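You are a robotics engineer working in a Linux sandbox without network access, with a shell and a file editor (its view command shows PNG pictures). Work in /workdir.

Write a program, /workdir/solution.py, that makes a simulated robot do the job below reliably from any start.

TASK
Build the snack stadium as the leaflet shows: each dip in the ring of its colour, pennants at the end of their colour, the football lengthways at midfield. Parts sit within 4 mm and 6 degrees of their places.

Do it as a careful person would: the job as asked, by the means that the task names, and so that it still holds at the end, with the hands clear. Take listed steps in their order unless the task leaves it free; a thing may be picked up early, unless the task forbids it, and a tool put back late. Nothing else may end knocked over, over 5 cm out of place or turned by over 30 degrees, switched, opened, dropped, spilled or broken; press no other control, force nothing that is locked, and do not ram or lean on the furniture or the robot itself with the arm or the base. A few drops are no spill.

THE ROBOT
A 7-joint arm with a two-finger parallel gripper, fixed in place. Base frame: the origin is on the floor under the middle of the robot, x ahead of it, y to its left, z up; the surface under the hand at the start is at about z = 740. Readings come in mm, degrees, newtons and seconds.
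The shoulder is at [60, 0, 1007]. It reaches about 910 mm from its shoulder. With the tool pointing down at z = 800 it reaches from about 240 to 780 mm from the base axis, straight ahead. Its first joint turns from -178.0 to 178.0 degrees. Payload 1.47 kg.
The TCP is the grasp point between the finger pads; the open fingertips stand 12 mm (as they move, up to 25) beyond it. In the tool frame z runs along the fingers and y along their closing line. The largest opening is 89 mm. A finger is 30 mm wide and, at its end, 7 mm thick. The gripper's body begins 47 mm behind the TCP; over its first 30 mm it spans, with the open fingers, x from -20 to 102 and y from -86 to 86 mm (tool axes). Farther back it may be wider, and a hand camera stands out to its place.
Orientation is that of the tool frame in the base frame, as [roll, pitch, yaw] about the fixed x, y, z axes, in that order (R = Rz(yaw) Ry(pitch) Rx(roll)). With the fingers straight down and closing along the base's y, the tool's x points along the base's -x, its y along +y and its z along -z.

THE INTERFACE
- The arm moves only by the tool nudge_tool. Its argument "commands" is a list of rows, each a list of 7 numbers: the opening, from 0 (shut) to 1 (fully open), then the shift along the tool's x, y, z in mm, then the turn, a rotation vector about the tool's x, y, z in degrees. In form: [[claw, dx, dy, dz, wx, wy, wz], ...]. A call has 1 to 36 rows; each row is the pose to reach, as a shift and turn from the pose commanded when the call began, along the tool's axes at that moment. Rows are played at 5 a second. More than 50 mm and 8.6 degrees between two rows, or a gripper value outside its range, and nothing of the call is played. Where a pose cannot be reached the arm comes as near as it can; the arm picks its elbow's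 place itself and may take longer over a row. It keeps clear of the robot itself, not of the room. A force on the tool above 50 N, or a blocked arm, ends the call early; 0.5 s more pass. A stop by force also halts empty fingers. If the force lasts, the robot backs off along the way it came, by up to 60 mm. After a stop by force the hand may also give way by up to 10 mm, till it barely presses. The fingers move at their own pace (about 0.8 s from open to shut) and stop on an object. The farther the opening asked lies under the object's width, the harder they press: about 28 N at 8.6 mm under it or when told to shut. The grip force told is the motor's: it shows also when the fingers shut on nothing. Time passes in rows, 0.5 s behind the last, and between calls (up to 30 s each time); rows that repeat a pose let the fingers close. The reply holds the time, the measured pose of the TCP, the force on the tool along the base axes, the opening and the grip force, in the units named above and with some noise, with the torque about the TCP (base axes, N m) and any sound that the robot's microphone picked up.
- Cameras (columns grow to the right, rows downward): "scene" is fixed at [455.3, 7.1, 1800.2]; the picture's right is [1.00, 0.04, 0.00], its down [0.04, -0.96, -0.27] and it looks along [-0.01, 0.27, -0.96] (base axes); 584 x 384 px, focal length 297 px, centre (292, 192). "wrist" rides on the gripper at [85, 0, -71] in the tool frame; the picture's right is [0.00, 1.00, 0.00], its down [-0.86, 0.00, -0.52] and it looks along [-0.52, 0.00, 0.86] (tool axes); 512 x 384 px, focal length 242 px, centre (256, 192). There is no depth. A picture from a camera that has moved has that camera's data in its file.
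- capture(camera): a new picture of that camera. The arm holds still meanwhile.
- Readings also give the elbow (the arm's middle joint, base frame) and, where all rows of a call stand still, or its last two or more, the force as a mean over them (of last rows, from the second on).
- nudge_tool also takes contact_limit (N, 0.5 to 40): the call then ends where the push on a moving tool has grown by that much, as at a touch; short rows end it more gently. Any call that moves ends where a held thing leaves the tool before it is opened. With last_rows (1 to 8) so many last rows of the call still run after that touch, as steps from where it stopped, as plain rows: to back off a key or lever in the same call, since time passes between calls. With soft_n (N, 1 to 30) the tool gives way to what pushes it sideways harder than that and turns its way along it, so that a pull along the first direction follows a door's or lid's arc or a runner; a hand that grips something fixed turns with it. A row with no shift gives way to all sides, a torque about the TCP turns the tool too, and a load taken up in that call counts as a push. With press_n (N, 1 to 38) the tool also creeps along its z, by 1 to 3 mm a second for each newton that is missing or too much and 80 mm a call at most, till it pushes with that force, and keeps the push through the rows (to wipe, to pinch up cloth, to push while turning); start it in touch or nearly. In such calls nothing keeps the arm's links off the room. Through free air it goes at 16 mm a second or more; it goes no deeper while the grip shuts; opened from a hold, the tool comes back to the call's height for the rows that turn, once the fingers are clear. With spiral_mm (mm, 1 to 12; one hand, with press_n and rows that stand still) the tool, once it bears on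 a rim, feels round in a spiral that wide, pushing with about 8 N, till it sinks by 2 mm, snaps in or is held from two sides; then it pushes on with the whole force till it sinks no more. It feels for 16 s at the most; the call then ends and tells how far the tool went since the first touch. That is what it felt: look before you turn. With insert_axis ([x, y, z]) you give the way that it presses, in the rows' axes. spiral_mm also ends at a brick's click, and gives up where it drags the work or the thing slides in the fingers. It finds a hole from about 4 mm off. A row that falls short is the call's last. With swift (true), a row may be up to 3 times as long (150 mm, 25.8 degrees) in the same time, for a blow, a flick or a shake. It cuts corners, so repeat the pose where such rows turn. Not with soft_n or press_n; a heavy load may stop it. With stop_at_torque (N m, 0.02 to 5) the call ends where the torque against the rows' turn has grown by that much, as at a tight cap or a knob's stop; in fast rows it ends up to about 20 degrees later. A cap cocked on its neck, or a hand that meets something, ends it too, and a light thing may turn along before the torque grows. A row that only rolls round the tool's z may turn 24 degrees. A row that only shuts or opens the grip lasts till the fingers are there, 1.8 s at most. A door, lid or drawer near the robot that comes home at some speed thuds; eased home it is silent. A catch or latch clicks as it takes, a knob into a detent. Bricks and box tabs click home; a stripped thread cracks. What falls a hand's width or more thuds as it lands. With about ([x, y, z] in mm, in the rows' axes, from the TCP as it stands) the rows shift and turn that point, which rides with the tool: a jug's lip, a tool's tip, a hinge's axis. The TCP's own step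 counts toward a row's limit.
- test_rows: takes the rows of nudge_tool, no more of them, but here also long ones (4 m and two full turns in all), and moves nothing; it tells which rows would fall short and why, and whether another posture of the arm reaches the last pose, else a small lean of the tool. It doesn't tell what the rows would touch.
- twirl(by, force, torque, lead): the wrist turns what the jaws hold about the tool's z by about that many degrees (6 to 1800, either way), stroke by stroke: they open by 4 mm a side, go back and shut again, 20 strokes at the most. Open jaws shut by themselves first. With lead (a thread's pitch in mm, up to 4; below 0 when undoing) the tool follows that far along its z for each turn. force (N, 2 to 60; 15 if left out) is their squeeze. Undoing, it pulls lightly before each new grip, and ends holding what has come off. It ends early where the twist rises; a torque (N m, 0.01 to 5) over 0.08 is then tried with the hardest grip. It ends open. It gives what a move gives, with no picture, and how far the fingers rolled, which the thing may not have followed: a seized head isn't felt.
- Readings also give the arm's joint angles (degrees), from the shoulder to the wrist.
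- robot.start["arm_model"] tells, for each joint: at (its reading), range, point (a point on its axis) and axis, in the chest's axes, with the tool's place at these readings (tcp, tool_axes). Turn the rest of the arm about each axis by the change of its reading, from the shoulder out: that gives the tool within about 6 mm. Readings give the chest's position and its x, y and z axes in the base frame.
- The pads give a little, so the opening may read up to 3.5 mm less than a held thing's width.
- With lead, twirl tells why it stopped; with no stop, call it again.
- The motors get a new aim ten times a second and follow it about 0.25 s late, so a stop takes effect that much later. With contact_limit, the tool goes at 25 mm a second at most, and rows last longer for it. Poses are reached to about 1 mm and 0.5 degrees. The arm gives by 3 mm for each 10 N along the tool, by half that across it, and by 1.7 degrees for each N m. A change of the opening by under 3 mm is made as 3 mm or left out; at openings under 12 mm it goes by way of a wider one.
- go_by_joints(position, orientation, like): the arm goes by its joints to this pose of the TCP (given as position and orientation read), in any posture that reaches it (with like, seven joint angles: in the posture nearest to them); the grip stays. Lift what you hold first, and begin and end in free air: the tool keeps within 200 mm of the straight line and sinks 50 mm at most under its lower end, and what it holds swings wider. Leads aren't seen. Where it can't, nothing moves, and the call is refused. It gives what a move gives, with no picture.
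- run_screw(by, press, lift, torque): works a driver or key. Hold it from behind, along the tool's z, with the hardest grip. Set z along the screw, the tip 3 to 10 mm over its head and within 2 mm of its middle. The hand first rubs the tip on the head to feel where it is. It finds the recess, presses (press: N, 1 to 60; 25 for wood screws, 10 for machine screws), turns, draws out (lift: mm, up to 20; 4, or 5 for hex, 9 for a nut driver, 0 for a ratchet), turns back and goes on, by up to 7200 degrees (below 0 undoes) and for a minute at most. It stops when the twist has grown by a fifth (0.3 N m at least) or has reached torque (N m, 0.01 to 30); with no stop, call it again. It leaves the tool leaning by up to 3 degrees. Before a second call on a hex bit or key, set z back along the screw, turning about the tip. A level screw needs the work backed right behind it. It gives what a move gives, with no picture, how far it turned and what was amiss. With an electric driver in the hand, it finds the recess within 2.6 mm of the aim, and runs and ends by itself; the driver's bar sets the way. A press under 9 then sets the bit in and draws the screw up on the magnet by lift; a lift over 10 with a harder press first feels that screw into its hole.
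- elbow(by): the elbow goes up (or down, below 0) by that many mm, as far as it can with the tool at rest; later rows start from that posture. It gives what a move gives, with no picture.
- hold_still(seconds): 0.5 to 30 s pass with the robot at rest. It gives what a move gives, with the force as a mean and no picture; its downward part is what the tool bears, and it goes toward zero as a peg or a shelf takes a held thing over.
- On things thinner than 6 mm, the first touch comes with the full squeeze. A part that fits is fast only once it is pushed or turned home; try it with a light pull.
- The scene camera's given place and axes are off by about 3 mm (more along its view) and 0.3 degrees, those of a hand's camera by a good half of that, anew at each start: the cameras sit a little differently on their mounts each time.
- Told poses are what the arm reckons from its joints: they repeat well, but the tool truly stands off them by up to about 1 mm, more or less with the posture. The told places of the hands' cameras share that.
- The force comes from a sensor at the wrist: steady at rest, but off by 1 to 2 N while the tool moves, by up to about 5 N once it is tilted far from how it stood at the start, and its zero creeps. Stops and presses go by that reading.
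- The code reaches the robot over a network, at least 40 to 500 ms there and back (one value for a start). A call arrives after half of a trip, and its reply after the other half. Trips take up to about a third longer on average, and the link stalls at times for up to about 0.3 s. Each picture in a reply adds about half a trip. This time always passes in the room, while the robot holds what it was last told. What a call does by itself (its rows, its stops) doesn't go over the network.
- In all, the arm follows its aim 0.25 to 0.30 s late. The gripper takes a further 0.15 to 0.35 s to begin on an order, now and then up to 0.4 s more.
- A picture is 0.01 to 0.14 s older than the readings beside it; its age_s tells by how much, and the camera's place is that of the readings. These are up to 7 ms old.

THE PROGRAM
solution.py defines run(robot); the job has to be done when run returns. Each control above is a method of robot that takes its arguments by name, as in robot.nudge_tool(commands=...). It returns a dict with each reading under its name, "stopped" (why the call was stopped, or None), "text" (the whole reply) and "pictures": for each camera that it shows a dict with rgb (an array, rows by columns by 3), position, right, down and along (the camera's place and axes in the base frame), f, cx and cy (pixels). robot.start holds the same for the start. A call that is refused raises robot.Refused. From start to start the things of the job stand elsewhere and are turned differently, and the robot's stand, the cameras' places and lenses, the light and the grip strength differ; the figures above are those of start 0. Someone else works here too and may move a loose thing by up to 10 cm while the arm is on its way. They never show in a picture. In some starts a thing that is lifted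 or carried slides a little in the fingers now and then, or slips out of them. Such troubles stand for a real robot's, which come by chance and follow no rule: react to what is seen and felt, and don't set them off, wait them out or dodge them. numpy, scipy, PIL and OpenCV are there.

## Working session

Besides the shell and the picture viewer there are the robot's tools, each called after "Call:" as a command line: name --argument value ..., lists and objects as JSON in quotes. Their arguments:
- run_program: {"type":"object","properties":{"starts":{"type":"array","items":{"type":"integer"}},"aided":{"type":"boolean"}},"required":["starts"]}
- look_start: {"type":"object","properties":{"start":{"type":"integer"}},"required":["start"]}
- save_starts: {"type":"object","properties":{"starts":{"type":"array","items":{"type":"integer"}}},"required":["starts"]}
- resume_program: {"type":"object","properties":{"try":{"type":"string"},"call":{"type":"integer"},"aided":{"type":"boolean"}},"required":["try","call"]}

Start 0 reads:
time: 0.0
position: [78.9, 410.3, 1071.4]
orientation: [180.0, 0.0, 179.9]
ft_force: [0.0, 0.0, 0.0]
ft_torque: [0.0, 0.0, 0.0]
opening: 89.0
grasp_force: 0.0
joint angles: [86.5, -13.3, 0.8, 113.8, 0.2, 79.5, -92.7]
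elbow: [57.8, -16.0, 1304.2]
chest position: [0.1, 0.0, 1007.1]
chest axes: [[1.0, 0.0, 0.0], [0.0, 1.0, 0.0], [0.0, 0.0, 1.0]]
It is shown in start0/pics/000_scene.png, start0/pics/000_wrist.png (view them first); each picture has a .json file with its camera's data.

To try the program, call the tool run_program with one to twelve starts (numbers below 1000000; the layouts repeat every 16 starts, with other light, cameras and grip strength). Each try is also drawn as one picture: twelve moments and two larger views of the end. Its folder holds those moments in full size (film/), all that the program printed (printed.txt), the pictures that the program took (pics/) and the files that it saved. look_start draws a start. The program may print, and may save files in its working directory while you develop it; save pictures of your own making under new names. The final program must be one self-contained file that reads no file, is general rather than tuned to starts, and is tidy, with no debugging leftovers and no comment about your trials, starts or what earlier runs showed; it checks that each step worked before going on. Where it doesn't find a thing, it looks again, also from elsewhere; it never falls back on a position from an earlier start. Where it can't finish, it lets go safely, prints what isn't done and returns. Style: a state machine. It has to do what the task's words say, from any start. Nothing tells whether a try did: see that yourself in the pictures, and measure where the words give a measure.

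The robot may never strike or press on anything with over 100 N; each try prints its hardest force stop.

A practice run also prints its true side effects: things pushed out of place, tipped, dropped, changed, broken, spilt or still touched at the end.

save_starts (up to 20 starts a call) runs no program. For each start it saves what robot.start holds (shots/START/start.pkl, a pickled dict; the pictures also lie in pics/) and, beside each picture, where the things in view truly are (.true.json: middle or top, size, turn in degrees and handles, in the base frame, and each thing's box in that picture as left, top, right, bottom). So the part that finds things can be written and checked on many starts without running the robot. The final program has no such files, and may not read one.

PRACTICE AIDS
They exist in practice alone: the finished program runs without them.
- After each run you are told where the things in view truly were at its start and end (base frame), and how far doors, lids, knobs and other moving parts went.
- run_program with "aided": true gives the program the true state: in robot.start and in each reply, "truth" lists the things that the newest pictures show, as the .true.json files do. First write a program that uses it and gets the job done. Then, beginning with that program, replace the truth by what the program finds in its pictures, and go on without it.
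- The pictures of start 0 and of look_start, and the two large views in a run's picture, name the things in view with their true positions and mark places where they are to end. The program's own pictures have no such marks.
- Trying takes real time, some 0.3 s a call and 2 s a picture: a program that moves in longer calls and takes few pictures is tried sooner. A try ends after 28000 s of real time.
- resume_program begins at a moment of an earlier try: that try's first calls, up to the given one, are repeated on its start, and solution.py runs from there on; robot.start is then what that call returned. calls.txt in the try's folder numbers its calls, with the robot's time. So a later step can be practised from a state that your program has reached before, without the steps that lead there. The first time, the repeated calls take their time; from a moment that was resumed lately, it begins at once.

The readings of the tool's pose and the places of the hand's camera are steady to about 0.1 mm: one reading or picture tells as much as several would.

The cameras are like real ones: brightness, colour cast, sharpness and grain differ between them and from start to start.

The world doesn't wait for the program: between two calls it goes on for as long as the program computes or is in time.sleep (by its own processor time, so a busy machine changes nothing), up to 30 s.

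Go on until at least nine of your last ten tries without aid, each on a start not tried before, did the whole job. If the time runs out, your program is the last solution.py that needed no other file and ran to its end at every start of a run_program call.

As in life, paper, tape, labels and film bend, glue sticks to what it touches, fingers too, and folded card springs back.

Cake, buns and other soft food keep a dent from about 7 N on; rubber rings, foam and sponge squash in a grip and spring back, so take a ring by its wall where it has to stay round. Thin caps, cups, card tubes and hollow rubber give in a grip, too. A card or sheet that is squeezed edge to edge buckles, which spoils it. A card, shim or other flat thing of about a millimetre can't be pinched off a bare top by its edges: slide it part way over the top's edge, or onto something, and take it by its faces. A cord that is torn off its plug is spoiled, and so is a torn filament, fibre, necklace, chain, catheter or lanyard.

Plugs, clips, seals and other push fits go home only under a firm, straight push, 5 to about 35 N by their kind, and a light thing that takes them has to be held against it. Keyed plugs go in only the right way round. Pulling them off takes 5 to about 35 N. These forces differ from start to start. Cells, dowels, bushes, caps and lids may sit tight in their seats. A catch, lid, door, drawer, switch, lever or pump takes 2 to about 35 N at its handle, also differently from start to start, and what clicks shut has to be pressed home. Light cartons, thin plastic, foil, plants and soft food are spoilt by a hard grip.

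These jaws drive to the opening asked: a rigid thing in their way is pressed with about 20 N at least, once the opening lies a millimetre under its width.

```bash
cd /workdir; ls -laR . | head -50; cat start0/pics/*.json
```

```text
.:
total 16
drwxr-xr-x  4 agent agent 4096 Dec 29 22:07 .
drwxr-xr-x 22 root  root  4096 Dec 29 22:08 ..
drwxr-xr-x  2 agent agent 4096 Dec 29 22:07 pics
drwxr-xr-x  3 agent agent 4096 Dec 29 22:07 start0

./pics:
total 8
drwxr-xr-x 2 agent agent 4096 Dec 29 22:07 .
drwxr-xr-x 4 agent agent 4096 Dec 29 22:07 ..

./start0:
total 12
drwxr-xr-x 3 agent agent 4096 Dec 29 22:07 .
drwxr-xr-x 4 agent agent 4096 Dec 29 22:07 ..
drwxr-xr-x 2 agent agent 4096 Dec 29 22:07 pics

./start0/pics:
total 720
drwxr-xr-x 2 agent agent   4096 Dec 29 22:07 .
drwxr-xr-x 3 agent agent   4096 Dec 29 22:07 ..
-rw-r--r-- 1 agent agent    193 Jan  1  1970 000_scene.json
-rw-r--r-- 1 agent agent 392668 Jan  1  1970 000_scene.png
-rw-r--r-- 1 agent agent    192 Jan  1  1970 000_wrist.json
-rw-r--r-- 1 agent agent 326084 Jan  1  1970 000_wrist.png
{"position": [455.3, 7.1, 1800.2], "right": [0.9993, 0.0382, 0.0], "down": [0.0368, -0.9625, -0.2686], "along": [-0.0103, 0.2684, -0.9633], "f": 297.2, "cx": 292.0, "cy": 192.0, "age_s": 0.047}{"position": [-5.8, 410.5, 1142.5], "right": [0.0014, 1.0, 0.0019], "down": [0.8551, -0.0021, 0.5185], "along": [0.5185, 0.0009, -0.8551], "f": 242.2, "cx": 256.0, "cy": 192.0, "age_s": 0.024}
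```

View /workdir/start0/pics/000_scene.png

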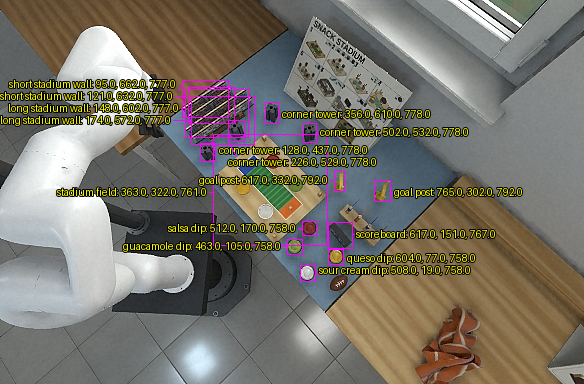

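View /workdir/start0/pics/000_wrist.png

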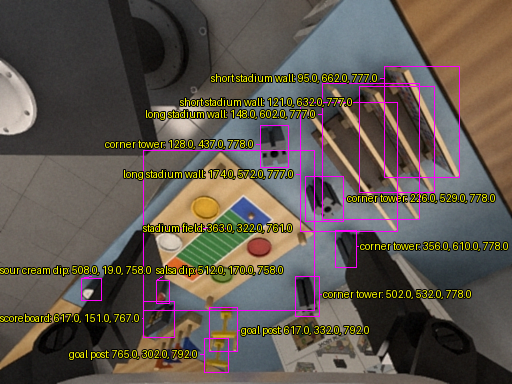

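Call:
save_starts --starts '[0,1,2,3,4,5,6,7,8,9,10,11,12,13,14,15]'

```text
shots/0: start.pkl, pics/000_scene.true.json, pics/000_wrist.true.json
shots/1: start.pkl, pics/000_scene.true.json, pics/000_wrist.true.json
shots/2: start.pkl, pics/000_scene.true.json, pics/000_wrist.true.json
shots/3: start.pkl, pics/000_scene.true.json, pics/000_wrist.true.json
shots/4: start.pkl, pics/000_scene.true.json, pics/000_wrist.true.json
shots/5: start.pkl, pics/000_scene.true.json, pics/000_wrist.true.json
shots/6: start.pkl, pics/000_scene.true.json, pics/000_wrist.true.json
shots/7: start.pkl, pics/000_scene.true.json, pics/000_wrist.true.json
shots/8: start.pkl, pics/000_scene.true.json, pics/000_wrist.true.json
shots/9: start.pkl, pics/000_scene.true.json, pics/000_wrist.true.json
shots/10: start.pkl, pics/000_scene.true.json, pics/000_wrist.true.json
shots/11: start.pkl, pics/000_scene.true.json, pics/000_wrist.true.json
shots/12: start.pkl, pics/000_scene.true.json, pics/000_wrist.true.json
shots/13: start.pkl, pics/000_scene.true.json, pics/000_wrist.true.json
shots/14: start.pkl, pics/000_scene.true.json, pics/000_wrist.true.json
shots/15: start.pkl, pics/000_scene.true.json, pics/000_wrist.true.json
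```

Call:
look_start --start 1

```text
time: 0.0
position: [250.5, 370.8, 987.2]
orientation: [-180.0, 0.0, -180.0]
ft_force: [0.0, 0.0, 0.0]
ft_torque: [0.0, 0.0, 0.0]
opening: 88.7
grasp_force: 0.1
joint angles: [62.7, -10.7, 0.1, 125.1, 0.0, 65.6, -117.2]
elbow: [58.9, -3.1, 1305.0]
chest position: [-0.1, -0.2, 1007.0]
chest axes: [[1.0, 0.0, 0.0], [0.0, 1.0, 0.0], [0.0, 0.0, 1.0]]
pictures: runs/002_start1/pics/000_scene.png, runs/002_start1/pics/000_wrist.png
```

```bash
cd /workdir; ls -R shots/0 runs; cat shots/0/pics/000_scene.true.json; echo; cat shots/0/pics/000_wrist.true.json; python3 -c "
import pickle
d=pickle.load(open('shots/0/start.pkl','rb'))
for k,v in d.items():
    if k=='pictures':
        for c,p in v.items():
            print(c,{a:(b.shape if a=='rgb' else b) for a,b in p.items()})
    else: print(k,':',v)
"; nproc; free -g; python3 -V; pip list 2>/dev/null
```

```text
runs:
002_start1

runs/002_start1:
pics

runs/002_start1/pics:
000_scene.json
000_scene.png
000_wrist.json
000_wrist.png

shots/0:
pics
start.pkl

shots/0/pics:
000_scene.json
000_scene.png
000_scene.true.json
000_wrist.json
000_wrist.png
000_wrist.true.json
{"time_s": 0.0, "things": [{"name": "stadium field", "centre": [363.0, 322.0, 761.0], "size": [340.0, 260.0, 42.0], "yaw": -45.0, "tilt": 0, "foot_top_z": [740.0, 782.0], "box": [213, 134, 327, 245]}, {"name": "corner tower", "centre": [128.0, 437.0, 778.0], "size": [36.0, 36.0, 75.0], "yaw": -80.0, "tilt": 0, "foot_top_z": [740.0, 815.0], "box": [200, 143, 215, 161]}, {"name": "corner tower", "centre": [226.0, 529.0, 778.0], "size": [36.0, 36.0, 75.0], "yaw": -32.0, "tilt": 0, "foot_top_z": [740.0, 815.0], "box": [228, 120, 244, 141]}, {"name": "corner tower", "centre": [502.0, 532.0, 778.0], "size": [36.0, 36.0, 75.0], "yaw":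 21.0, "tilt": 0, "foot_top_z": [740.0, 815.0], "box": [303, 123, 316, 142]}, {"name": "corner tower", "centre": [356.0, 610.0, 778.0], "size": [36.0, 36.0, 75.0], "yaw": -23.0, "tilt": 0, "foot_top_z": [740.0, 815.0], "box": [265, 102, 278, 123]}, {"name": "long stadium wall", "centre": [174.0, 572.0, 777.0], "size": [276.0, 6.0, 58.0], "yaw": 41.0, "tilt": 0, "foot_top_z": [748.0, 806.0], "box": [191, 96, 254, 144]}, {"name": "long stadium wall", "centre": [148.0, 602.0, 777.0], "size": [276.0, 6.0, 58.0], "yaw": 41.0, "tilt": 0, "foot_top_z": [748.0, 806.0], "box": [185, 89, 248, 137]}, {"name": "short stadium wall", "centre": [121.0, 632.0, 777.0], "size": [196.0, 6.0, 58.0], "yaw": 41.0, "tilt": 0, "foot_top_z": [748.0, 806.0], "box": [188, 87, 234, 123]}, {"name": "short stadium wall", "centre": [95.0, 662.0, 777.0], "size": [196.0, 6.0, 58.0], "yaw": 41.0, "tilt": 0, "foot_top_z": [748.0, 806.0], "box": [182, 80, 228, 117]}, {"name": "salsa dip", "centre": [512.0, 170.0, 758.0], "size": [50.0, 50.0, 36.0], "yaw": -45.0, "tilt": 0, "foot_top_z": [740.0, 776.0], "box": [302, 221, 316, 235]}, {"name": "guacamole dip", "centre": [463.0, 105.0, 758.0], "size": [50.0, 50.0, 36.0], "yaw": -74.0, "tilt": 0, "foot_top_z": [740.0, 776.0], "box": [287, 239, 302, 254]}, {"name": "queso dip", "centre": [604.0, 77.0, 758.0], "size": [50.0, 50.0, 36.0], "yaw": -42.0, "tilt": 0, "foot_top_z": [740.0, 776.0], "box": [328, 249, 343, 264]}, {"name": "sour cream dip", "centre": [508.0, 19.0, 758.0], "size": [50.0, 50.0, 36.0], "yaw": -41.0, "tilt": 0, "foot_top_z": [740.0, 776.0], "box": [300, 265, 315, 281]}, {"name": "goal post", "centre": [765.0, 302.0, 792.0], "size": [28.0, 64.0, 105.0], "yaw": -16.0, "tilt": 0, "foot_top_z": [740.0, 845.0], "box": [374, 180, 390, 201]}, {"name":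 "goal post", "centre": [617.0, 332.0, 792.0], "size": [28.0, 64.0, 105.0], "yaw": -180.0, "tilt": 0, "foot_top_z": [740.0, 845.0], "box": [334, 170, 344, 191]}, {"name": "scoreboard", "centre": [617.0, 151.0, 767.0], "size": [90.0, 22.0, 54.0], "yaw": 131.0, "tilt": 0, "foot_top_z": [740.0, 794.0], "box": [328, 222, 352, 248]}]}
{"time_s": 0.0, "things": [{"name": "stadium field", "centre": [363.0, 322.0, 761.0], "size": [340.0, 260.0, 42.0], "yaw": -45.0, "tilt": 0, "foot_top_z": [740.0, 782.0], "box": [143, 150, 314, 310]}, {"name": "corner tower", "centre": [128.0, 437.0, 778.0], "size": [36.0, 36.0, 75.0], "yaw": -80.0, "tilt": 0, "foot_top_z": [740.0, 815.0], "box": [260, 125, 288, 167]}, {"name": "corner tower", "centre": [226.0, 529.0, 778.0], "size": [36.0, 36.0, 75.0], "yaw": -32.0, "tilt": 0, "foot_top_z": [740.0, 815.0], "box": [305, 176, 343, 221]}, {"name": "corner tower", "centre": [502.0, 532.0, 778.0], "size": [36.0, 36.0, 75.0], "yaw": 21.0, "tilt": 0, "foot_top_z": [740.0, 815.0], "box": [295, 276, 319, 316]}, {"name": "corner tower", "centre": [356.0, 610.0, 778.0], "size": [36.0, 36.0, 75.0], "yaw": -23.0, "tilt": 0, "foot_top_z": [740.0, 815.0], "box": [335, 230, 356, 267]}, {"name": "long stadium wall", "centre": [174.0, 572.0, 777.0], "size": [276.0, 6.0, 58.0], "yaw": 41.0, "tilt": 0, "foot_top_z": [748.0, 806.0], "box": [300, 102, 397, 231]}, {"name": "long stadium wall", "centre": [148.0, 602.0, 777.0], "size": [276.0, 6.0, 58.0], "yaw": 41.0, "tilt": 0, "foot_top_z": [748.0, 806.0], "box": [322, 83, 419, 219]}, {"name": "short stadium wall", "centre": [121.0, 632.0, 777.0], "size": [196.0, 6.0, 58.0], "yaw": 41.0, "tilt": 0, "foot_top_z": [748.0, 806.0], "box": [359, 86, 434, 192]}, {"name": "short stadium wall", "centre": [95.0, 662.0, 777.0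], "size": [196.0, 6.0, 58.0], "yaw": 41.0, "tilt": 0, "foot_top_z": [748.0, 806.0], "box": [384, 66, 459, 177]}, {"name": "salsa dip", "centre": [512.0, 170.0, 758.0], "size": [50.0, 50.0, 36.0], "yaw": -45.0, "tilt": 0, "foot_top_z": [740.0, 776.0], "box": [156, 280, 169, 303]}, {"name": "guacamole dip", "centre": [463.0, 105.0, 758.0], "size": [50.0, 50.0, 36.0], "yaw": -74.0, "tilt": 0, "foot_top_z": [740.0, 776.0]}, {"name": "queso dip", "centre": [604.0, 77.0, 758.0], "size": [50.0, 50.0, 36.0], "yaw": -42.0, "tilt": 0, "foot_top_z": [740.0, 776.0]}, {"name": "sour cream dip", "centre": [508.0, 19.0, 758.0], "size": [50.0, 50.0, 36.0], "yaw": -41.0, "tilt": 0, "foot_top_z": [740.0, 776.0], "box": [81, 278, 101, 300]}, {"name": "goal post", "centre": [765.0, 302.0, 792.0], "size": [28.0, 64.0, 105.0], "yaw": -16.0, "tilt": 0, "foot_top_z": [740.0, 845.0], "box": [204, 338, 228, 372]}, {"name": "goal post", "centre": [617.0, 332.0, 792.0], "size": [28.0, 64.0, 105.0], "yaw": -180.0, "tilt": 0, "foot_top_z": [740.0, 845.0], "box": [209, 307, 237, 351]}, {"name": "scoreboard", "centre": [617.0, 151.0, 767.0], "size": [90.0, 22.0, 54.0], "yaw": 131.0, "tilt": 0, "foot_top_z": [740.0, 794.0], "box": [143, 301, 174, 337]}]}stopped : None
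text : time: 0.0
position: [78.9, 410.3, 1071.4]
orientation: [180.0, 0.0, 179.9]
ft_force: [0.0, 0.0, 0.0]
ft_torque: [0.0, 0.0, 0.0]
opening: 89.0
grasp_force: 0.0
joint angles: [86.5, -13.3, 0.8, 113.8, 0.2, 79.5, -92.7]
elbow: [57.8, -16.0, 1304.2]
chest position: [0.1, 0.0, 1007.1]
chest axes: [[1.0, 0.0, 0.0], [0.0, 1.0, 0.0], [0.0, 0.0, 1.0]]
time : 0.0
position : [78.9, 410.3, 1071.4]
orientation : [180.0, 0.0, 179.9]
ft_force : [0.0, 0.0, 0.0]
ft_torque : [0.0, 0.0, 0.0]
opening : 89.0
grasp_force : 0.0
joint angles : [86.5, -13.3, 0.8, 113.8, 0.2, 79.5, -92.7]
elbow : [57.8, -16.0, 1304.2]
chest position : [0.1, 0.0, 1007.1]
chest axes : [[1.0, 0.0, 0.0], [0.0, 1.0, 0.0], [0.0, 0.0, 1.0]]
scene {'position': array([ 455.3,    7.1, 1800.2]), 'right': array([0.9993, 0.0382, 0.    ]), 'down': array([ 0.0368, -0.9625, -0.2686]), 'along': array([-0.0103,  0.2684, -0.9633]), 'f': 297.2, 'cx': 292.0, 'cy': 192.0, 'age_s': 0.047, 'rgb': (384, 584, 3)}
wrist {'position': array([  -5.8,  410.5, 1142.5]), 'right': array([0.0014, 1.    , 0.0019]), 'down': array([ 0.8551, -0.0021,  0.5185]), 'along': array([ 0.5185,  0.0009, -0.8551]), 'f': 242.2, 'cx': 256.0, 'cy': 192.0, 'age_s': 0.024, 'rgb': (384, 512, 3)}
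arm_model : {'at': [86.46, -13.32, 0.78, 113.78, 0.21, 79.5, -92.75], 'range': [[-175.0, 175.0], [-116.0, 118.0], [-175.0, 175.0], [-3.0, 181.0], [-175.0, 175.0], [-95.0, 178.0], [-175.0, 175.0]], 'point': [[60.0, 0.0, 0.0], [60.0, 0.0, 0.0], [55.8, -67.4, 285.1], [58.3, -16.3, 297.2], [75.2, 334.1, 311.2], [75.2, 334.1, 311.2], [78.9, 410.1, 214.3]], 'axis': [[0.0, 0.0, 1.0], [-0.9981, 0.0617, 0.0], [-0.0142, -0.2299, 0.9731], [-0.9988, 0.0485, -0.0031], [0.0482, 0.9822, -0.1816], [-0.9988, 0.0491, 0.0004], [-0.0004, 0.0006, -1.0]], 'slides': [False, False, False, False, False, False, False], 'tcp': [78.9, 410.2, 64.5], 'tool_axes': [[-1.0, 0.0012, 0.0004], [0.0012, 1.0, 0.0006], [-0.0004, 0.0006, -1.0]]}
2
               total        used        free      shared  buff/cache   available
Mem:               3           0           3           0           0           3
Swap:              0           0           0
Python 3.13.15
```

```bash
cd /workdir; mkdir -p tmp; python3 -c "
import pickle,cv2,numpy as np,scipy,PIL
print(cv2.__version__,np.__version__,scipy.__version__)
for s in range(16):
    d=pickle.load(open(f'shots/{s}/start.pkl','rb'))
    print(s,d['position'],d['orientation'],d['chest position'],d['joint angles'])
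    for c,p in d['pictures'].items():
        print('   ',c,p['position'],p['along'],p['f'],p['rgb'].shape)
d=pickle.load(open(f'shots/0/start.pkl','rb'))
im=d['pictures']['scene']['rgb'][10:310,160:440]
cv2.imwrite('tmp/a.png',cv2.resize(im[...,::-1],None,fx=4,fy=4,interpolation=cv2.INTER_CUBIC))
im=d['pictures']['wrist']['rgb']
cv2.imwrite('tmp/b.png',cv2.resize(im[...,::-1],None,fx=3,fy=3,interpolation=cv2.INTER_CUBIC))
"
```

```text
4.12.0 2.3.5 1.16.1
0 [78.9, 410.3, 1071.4] [180.0, 0.0, 179.9] [0.1, 0.0, 1007.1] [86.5, -13.3, 0.8, 113.8, 0.2, 79.5, -92.7]
    scene [ 455.3    7.1 1800.2] [-0.0103  0.2684 -0.9633] 297.2 (384, 584, 3)
    wrist [  -5.8  410.5 1142.5] [ 0.5185  0.0009 -0.8551] 242.2 (384, 512, 3)
1 [250.5, 370.8, 987.2] [-180.0, 0.0, -180.0] [-0.1, -0.2, 1007.0] [62.7, -10.7, 0.1, 125.1, 0.0, 65.6, -117.2]
    scene [ 115.4  187.1 1789.3] [ 0.3422  0.165  -0.925 ] 503.5 (384, 584, 3)
    wrist [ 165.6  371.5 1058. ] [ 0.5162 -0.0015 -0.8565] 242.2 (384, 512, 3)
2 [426.9, -106.2, 1068.7] [-180.0, 0.0, -180.0] [0.1, 0.1, 1006.9] [-36.8, -19.9, 17.1, 119.2, 5.8, 79.9, 158.4]
    scene [ 120.7  228.  1841.6] [ 0.2409 -0.0241 -0.9703] 390.3 (384, 584, 3)
    wrist [ 341.4 -106.7 1139.6] [ 0.5179 -0.0024 -0.8555] 242.2 (384, 512, 3)
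3 [230.6, 309.4, 996.7] [179.9, -0.1, 179.9] [0.1, -0.0, 1007.2] [62.2, -23.8, -1.0, 135.2, -0.3, 68.5, -118.5]
    scene [ 129.9   86.5 2163.9] [ 0.1158  0.1755 -0.9776] 527.5 (384, 584, 3)
    wrist [ 145.3  308.5 1067.8] [ 0.5159  0.0019 -0.8566] 242.2 (384, 512, 3)
4 [450.6, 40.2, 1035.6] [180.0, 0.1, 180.0] [0.0, 0.0, 1006.9] [84.5, -42.3, -58.2, 120.4, -35.0, 86.0, -142.8]
    scene [ 260.9   -3.6 1839.1] [ 0.1977 -0.0677 -0.9779] 511.3 (384, 584, 3)
    wrist [ 365.2   39.5 1106.5] [ 5.191e-01 -8.000e-04 -8.547e-01] 242.2 (384, 512, 3)
5 [450.2, 35.8, 1086.4] [180.0, 0.0, 179.9] [0.0, -0.2, 1007.1] [83.5, -39.2, -54.9, 112.4, -31.1, 92.3, -145.6]
    scene [ -48.3  198.3 2171.9] [ 0.3038  0.1152 -0.9457] 527.5 (384, 584, 3)
    wrist [ 365.8   35.7 1157.2] [ 0.5167  0.001  -0.8562] 242.2 (384, 512, 3)
6 [450.2, 286.9, 1020.9] [-180.0, 0.0, -180.0] [0.0, -0.1, 1007.1] [32.6, 1.2, 3.7, 106.7, -0.1, 72.2, -143.6]
    scene [ 292.8  264.9 1841.5] [ 0.1778  0.0678 -0.9817] 453.5 (384, 584, 3)
    wrist [ 365.2  286.3 1092. ] [ 5.164e-01 -5.000e-04 -8.564e-01] 242.2 (384, 512, 3)
7 [417.4, 333.2, 1024.5] [-180.0, 0.0, -180.0] [0.1, -0.1, 1007.0] [41.2, 2.0, 1.8, 105.1, -0.1, 73.0, -136.9]
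    scene [ 259.6   24.9 1870.6] [ 0.1315  0.0895 -0.9873] 350.7 (384, 584, 3)
    wrist [ 332.4  332.6 1095.1] [ 5.162e-01 -3.000e-04 -8.564e-01] 242.2 (384, 512, 3)
8 [283.5, 275.6, 1050.7] [-179.8, 0.1, -179.8] [0.1, -0.0, 1007.0] [50.4, -24.2, 0.6, 126.6, 0.1, 77.6, -129.3]
    scene [ 251.2   86.8 1856.6] [ 0.1     0.1095 -0.9889] 412.3 (384, 584, 3)
    wrist [ 197.6  275.2 1121.7] [ 0.5178  0.001  -0.8555] 242.2 (384, 512, 3)
9 [414.6, -205.7, 1059.2] [180.0, 0.0, 180.0] [-0.3, -0.0, 1007.0] [-43.2, -13.8, 11.5, 115.9, 2.8, 77.6, 147.4]
    scene [ 204.9  228.3 1801.7] [ 0.2216 -0.1761 -0.9591] 415.7 (384, 584, 3)
    wrist [ 328.7 -206.  1130. ] [ 0.5163  0.0019 -0.8564] 242.2 (384, 512, 3)
10 [37.6, 440.7, 988.2] [180.0, 0.0, -180.0] [-0.1, -0.2, 1007.1] [91.9, -6.1, 0.9, 120.2, 0.1, 66.0, -87.2]
    scene [  -8.   483.9 1779.6] [ 0.3023 -0.1224 -0.9453] 347.3 (384, 584, 3)
    wrist [ -47.8  440.7 1059.2] [ 5.162e-01 -1.000e-04 -8.565e-01] 242.2 (384, 512, 3)
11 [450.3, -106.6, 1032.4] [-180.0, -0.1, -180.0] [-0.0, 0.0, 1007.0] [-99.1, -44.1, 61.6, 118.3, 37.7, 87.2, 131.7]
    scene [ 127.6  299.3 1809.3] [ 0.2515  0.012  -0.9678] 409.8 (384, 584, 3)
    wrist [ 365.7 -107.2 1103.7] [ 5.177e-01  1.000e-04 -8.556e-01] 242.2 (384, 512, 3)
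12 [61.1, 440.4, 1059.4] [179.9, 0.0, 180.0] [-0.0, 0.2, 1007.1] [89.3, -7.6, 0.5, 110.1, 0.0, 77.5, -90.1]
    scene [ 457.    45.2 1797.1] [-0.0424  0.2954 -0.9544] 311.4 (384, 584, 3)
    wrist [ -24.3  440.4 1130.4] [ 0.5185  0.0014 -0.8552] 242.2 (384, 512, 3)
13 [289.8, 374.2, 991.8] [-180.0, 0.0, -179.9] [0.0, 0.0, 1006.8] [57.7, -6.7, 0.7, 120.2, 0.1, 66.5, -121.7]
    scene [ 158.8  231.8 1856.8] [ 0.1534 -0.036  -0.9875] 390.3 (384, 584, 3)
    wrist [ 204.3  373.8 1062.6] [ 5.171e-01  2.000e-04 -8.559e-01] 242.2 (384, 512, 3)
14 [441.0, 301.5, 988.2] [179.9, 0.1, -180.0] [-0.0, -0.0, 1006.9] [32.5, 2.3, 5.9, 110.8, -0.3, 66.8, -141.5]
    scene [ 334.9  -21.8 1874.2] [ 0.0717  0.2651 -0.9615] 348.2 (384, 584, 3)
    wrist [ 355.2  301.1 1059. ] [ 0.5186  0.0012 -0.8549] 242.2 (384, 512, 3)
15 [403.2, -210.5, 1035.1] [-180.0, 0.0, -180.0] [0.1, -0.1, 1006.8] [-38.0, -14.8, 5.7, 121.0, 1.5, 73.7, 147.2]
    scene [ 282.7  396.6 1805.9] [ 0.1521 -0.2772 -0.9487] 377.1 (384, 584, 3)
    wrist [ 318.9 -210.8 1106.2] [ 0.5167 -0.0011 -0.8562] 242.2 (384, 512, 3)
```

View /workdir/tmp/a.png

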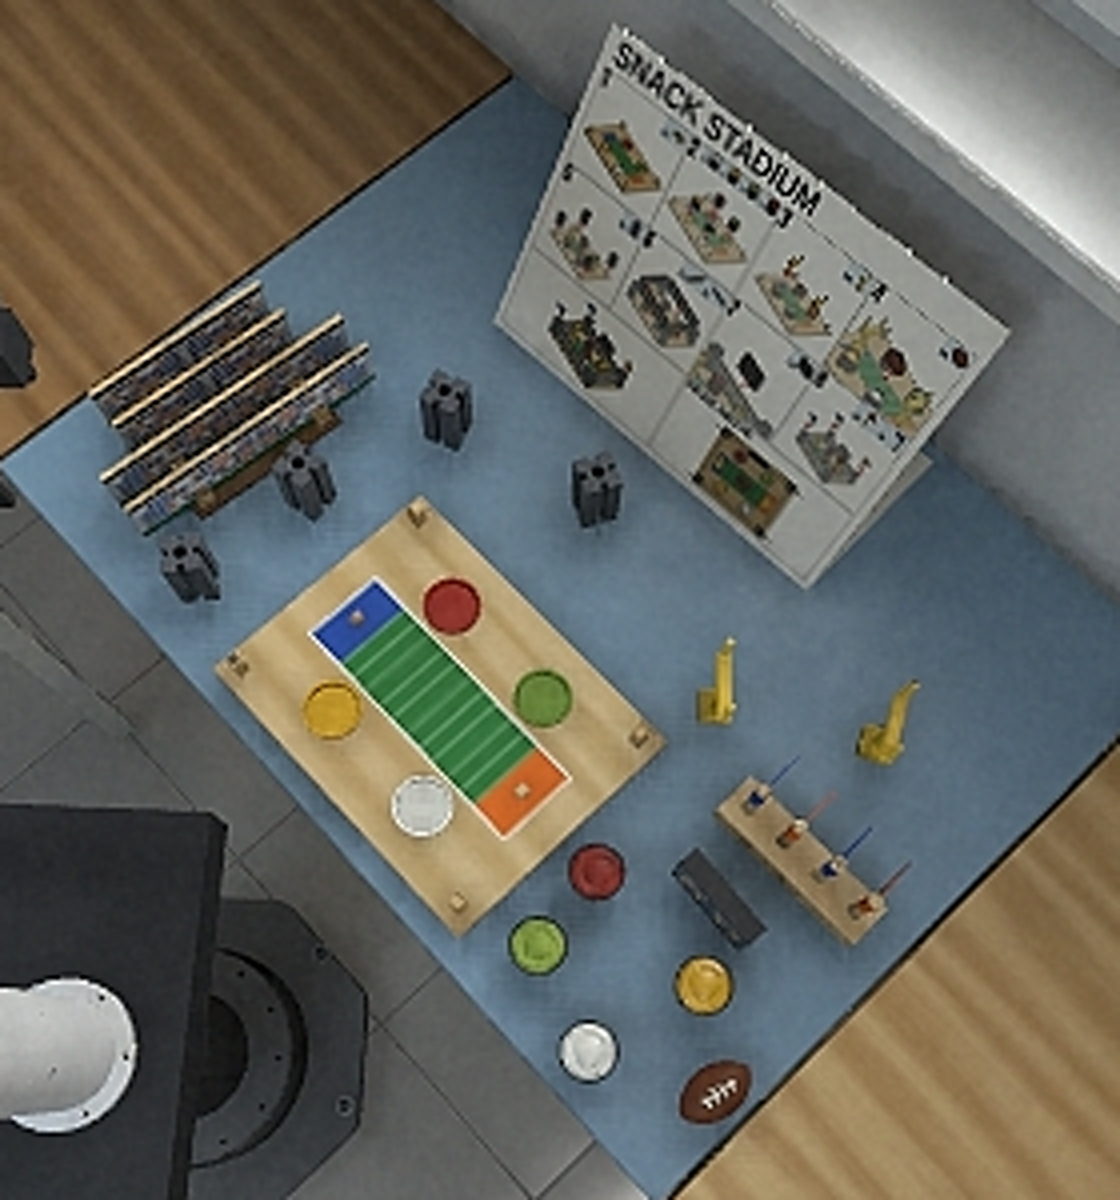

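View /workdir/tmp/b.png

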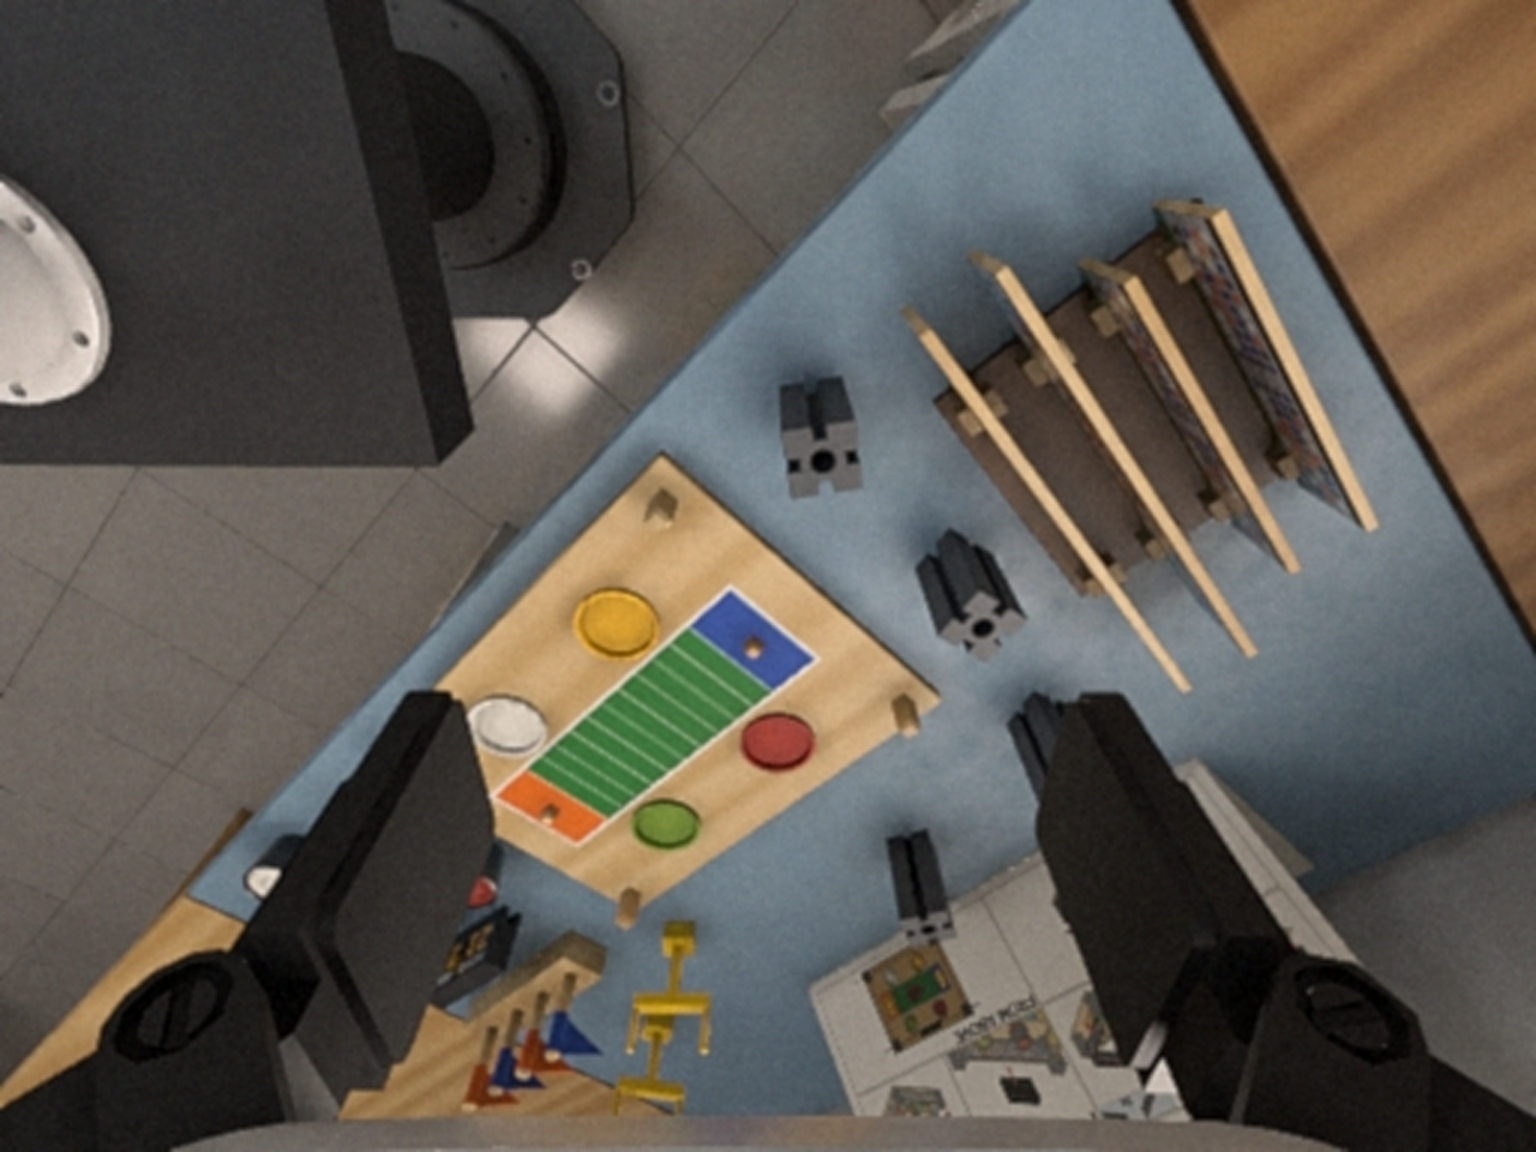

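```bash
cd /workdir; python3 -c "
import pickle,cv2,numpy as np
for k in range(4):
    ims=[]
    for s in range(4*k,4*k+4):
        d=pickle.load(open(f'shots/{s}/start.pkl','rb'))
        im=cv2.resize(d['pictures']['scene']['rgb'][...,::-1],None,fx=1.7,fy=1.7,interpolation=cv2.INTER_CUBIC)
        cv2.putText(im,str(s),(10,30),0,1,(0,0,255),2)
        ims.append(im)
    cv2.imwrite(f'tmp/m{k}.png',np.vstack([np.hstack(ims[:2]),np.hstack(ims[2:])]))
"
```

```text
(no output)
```

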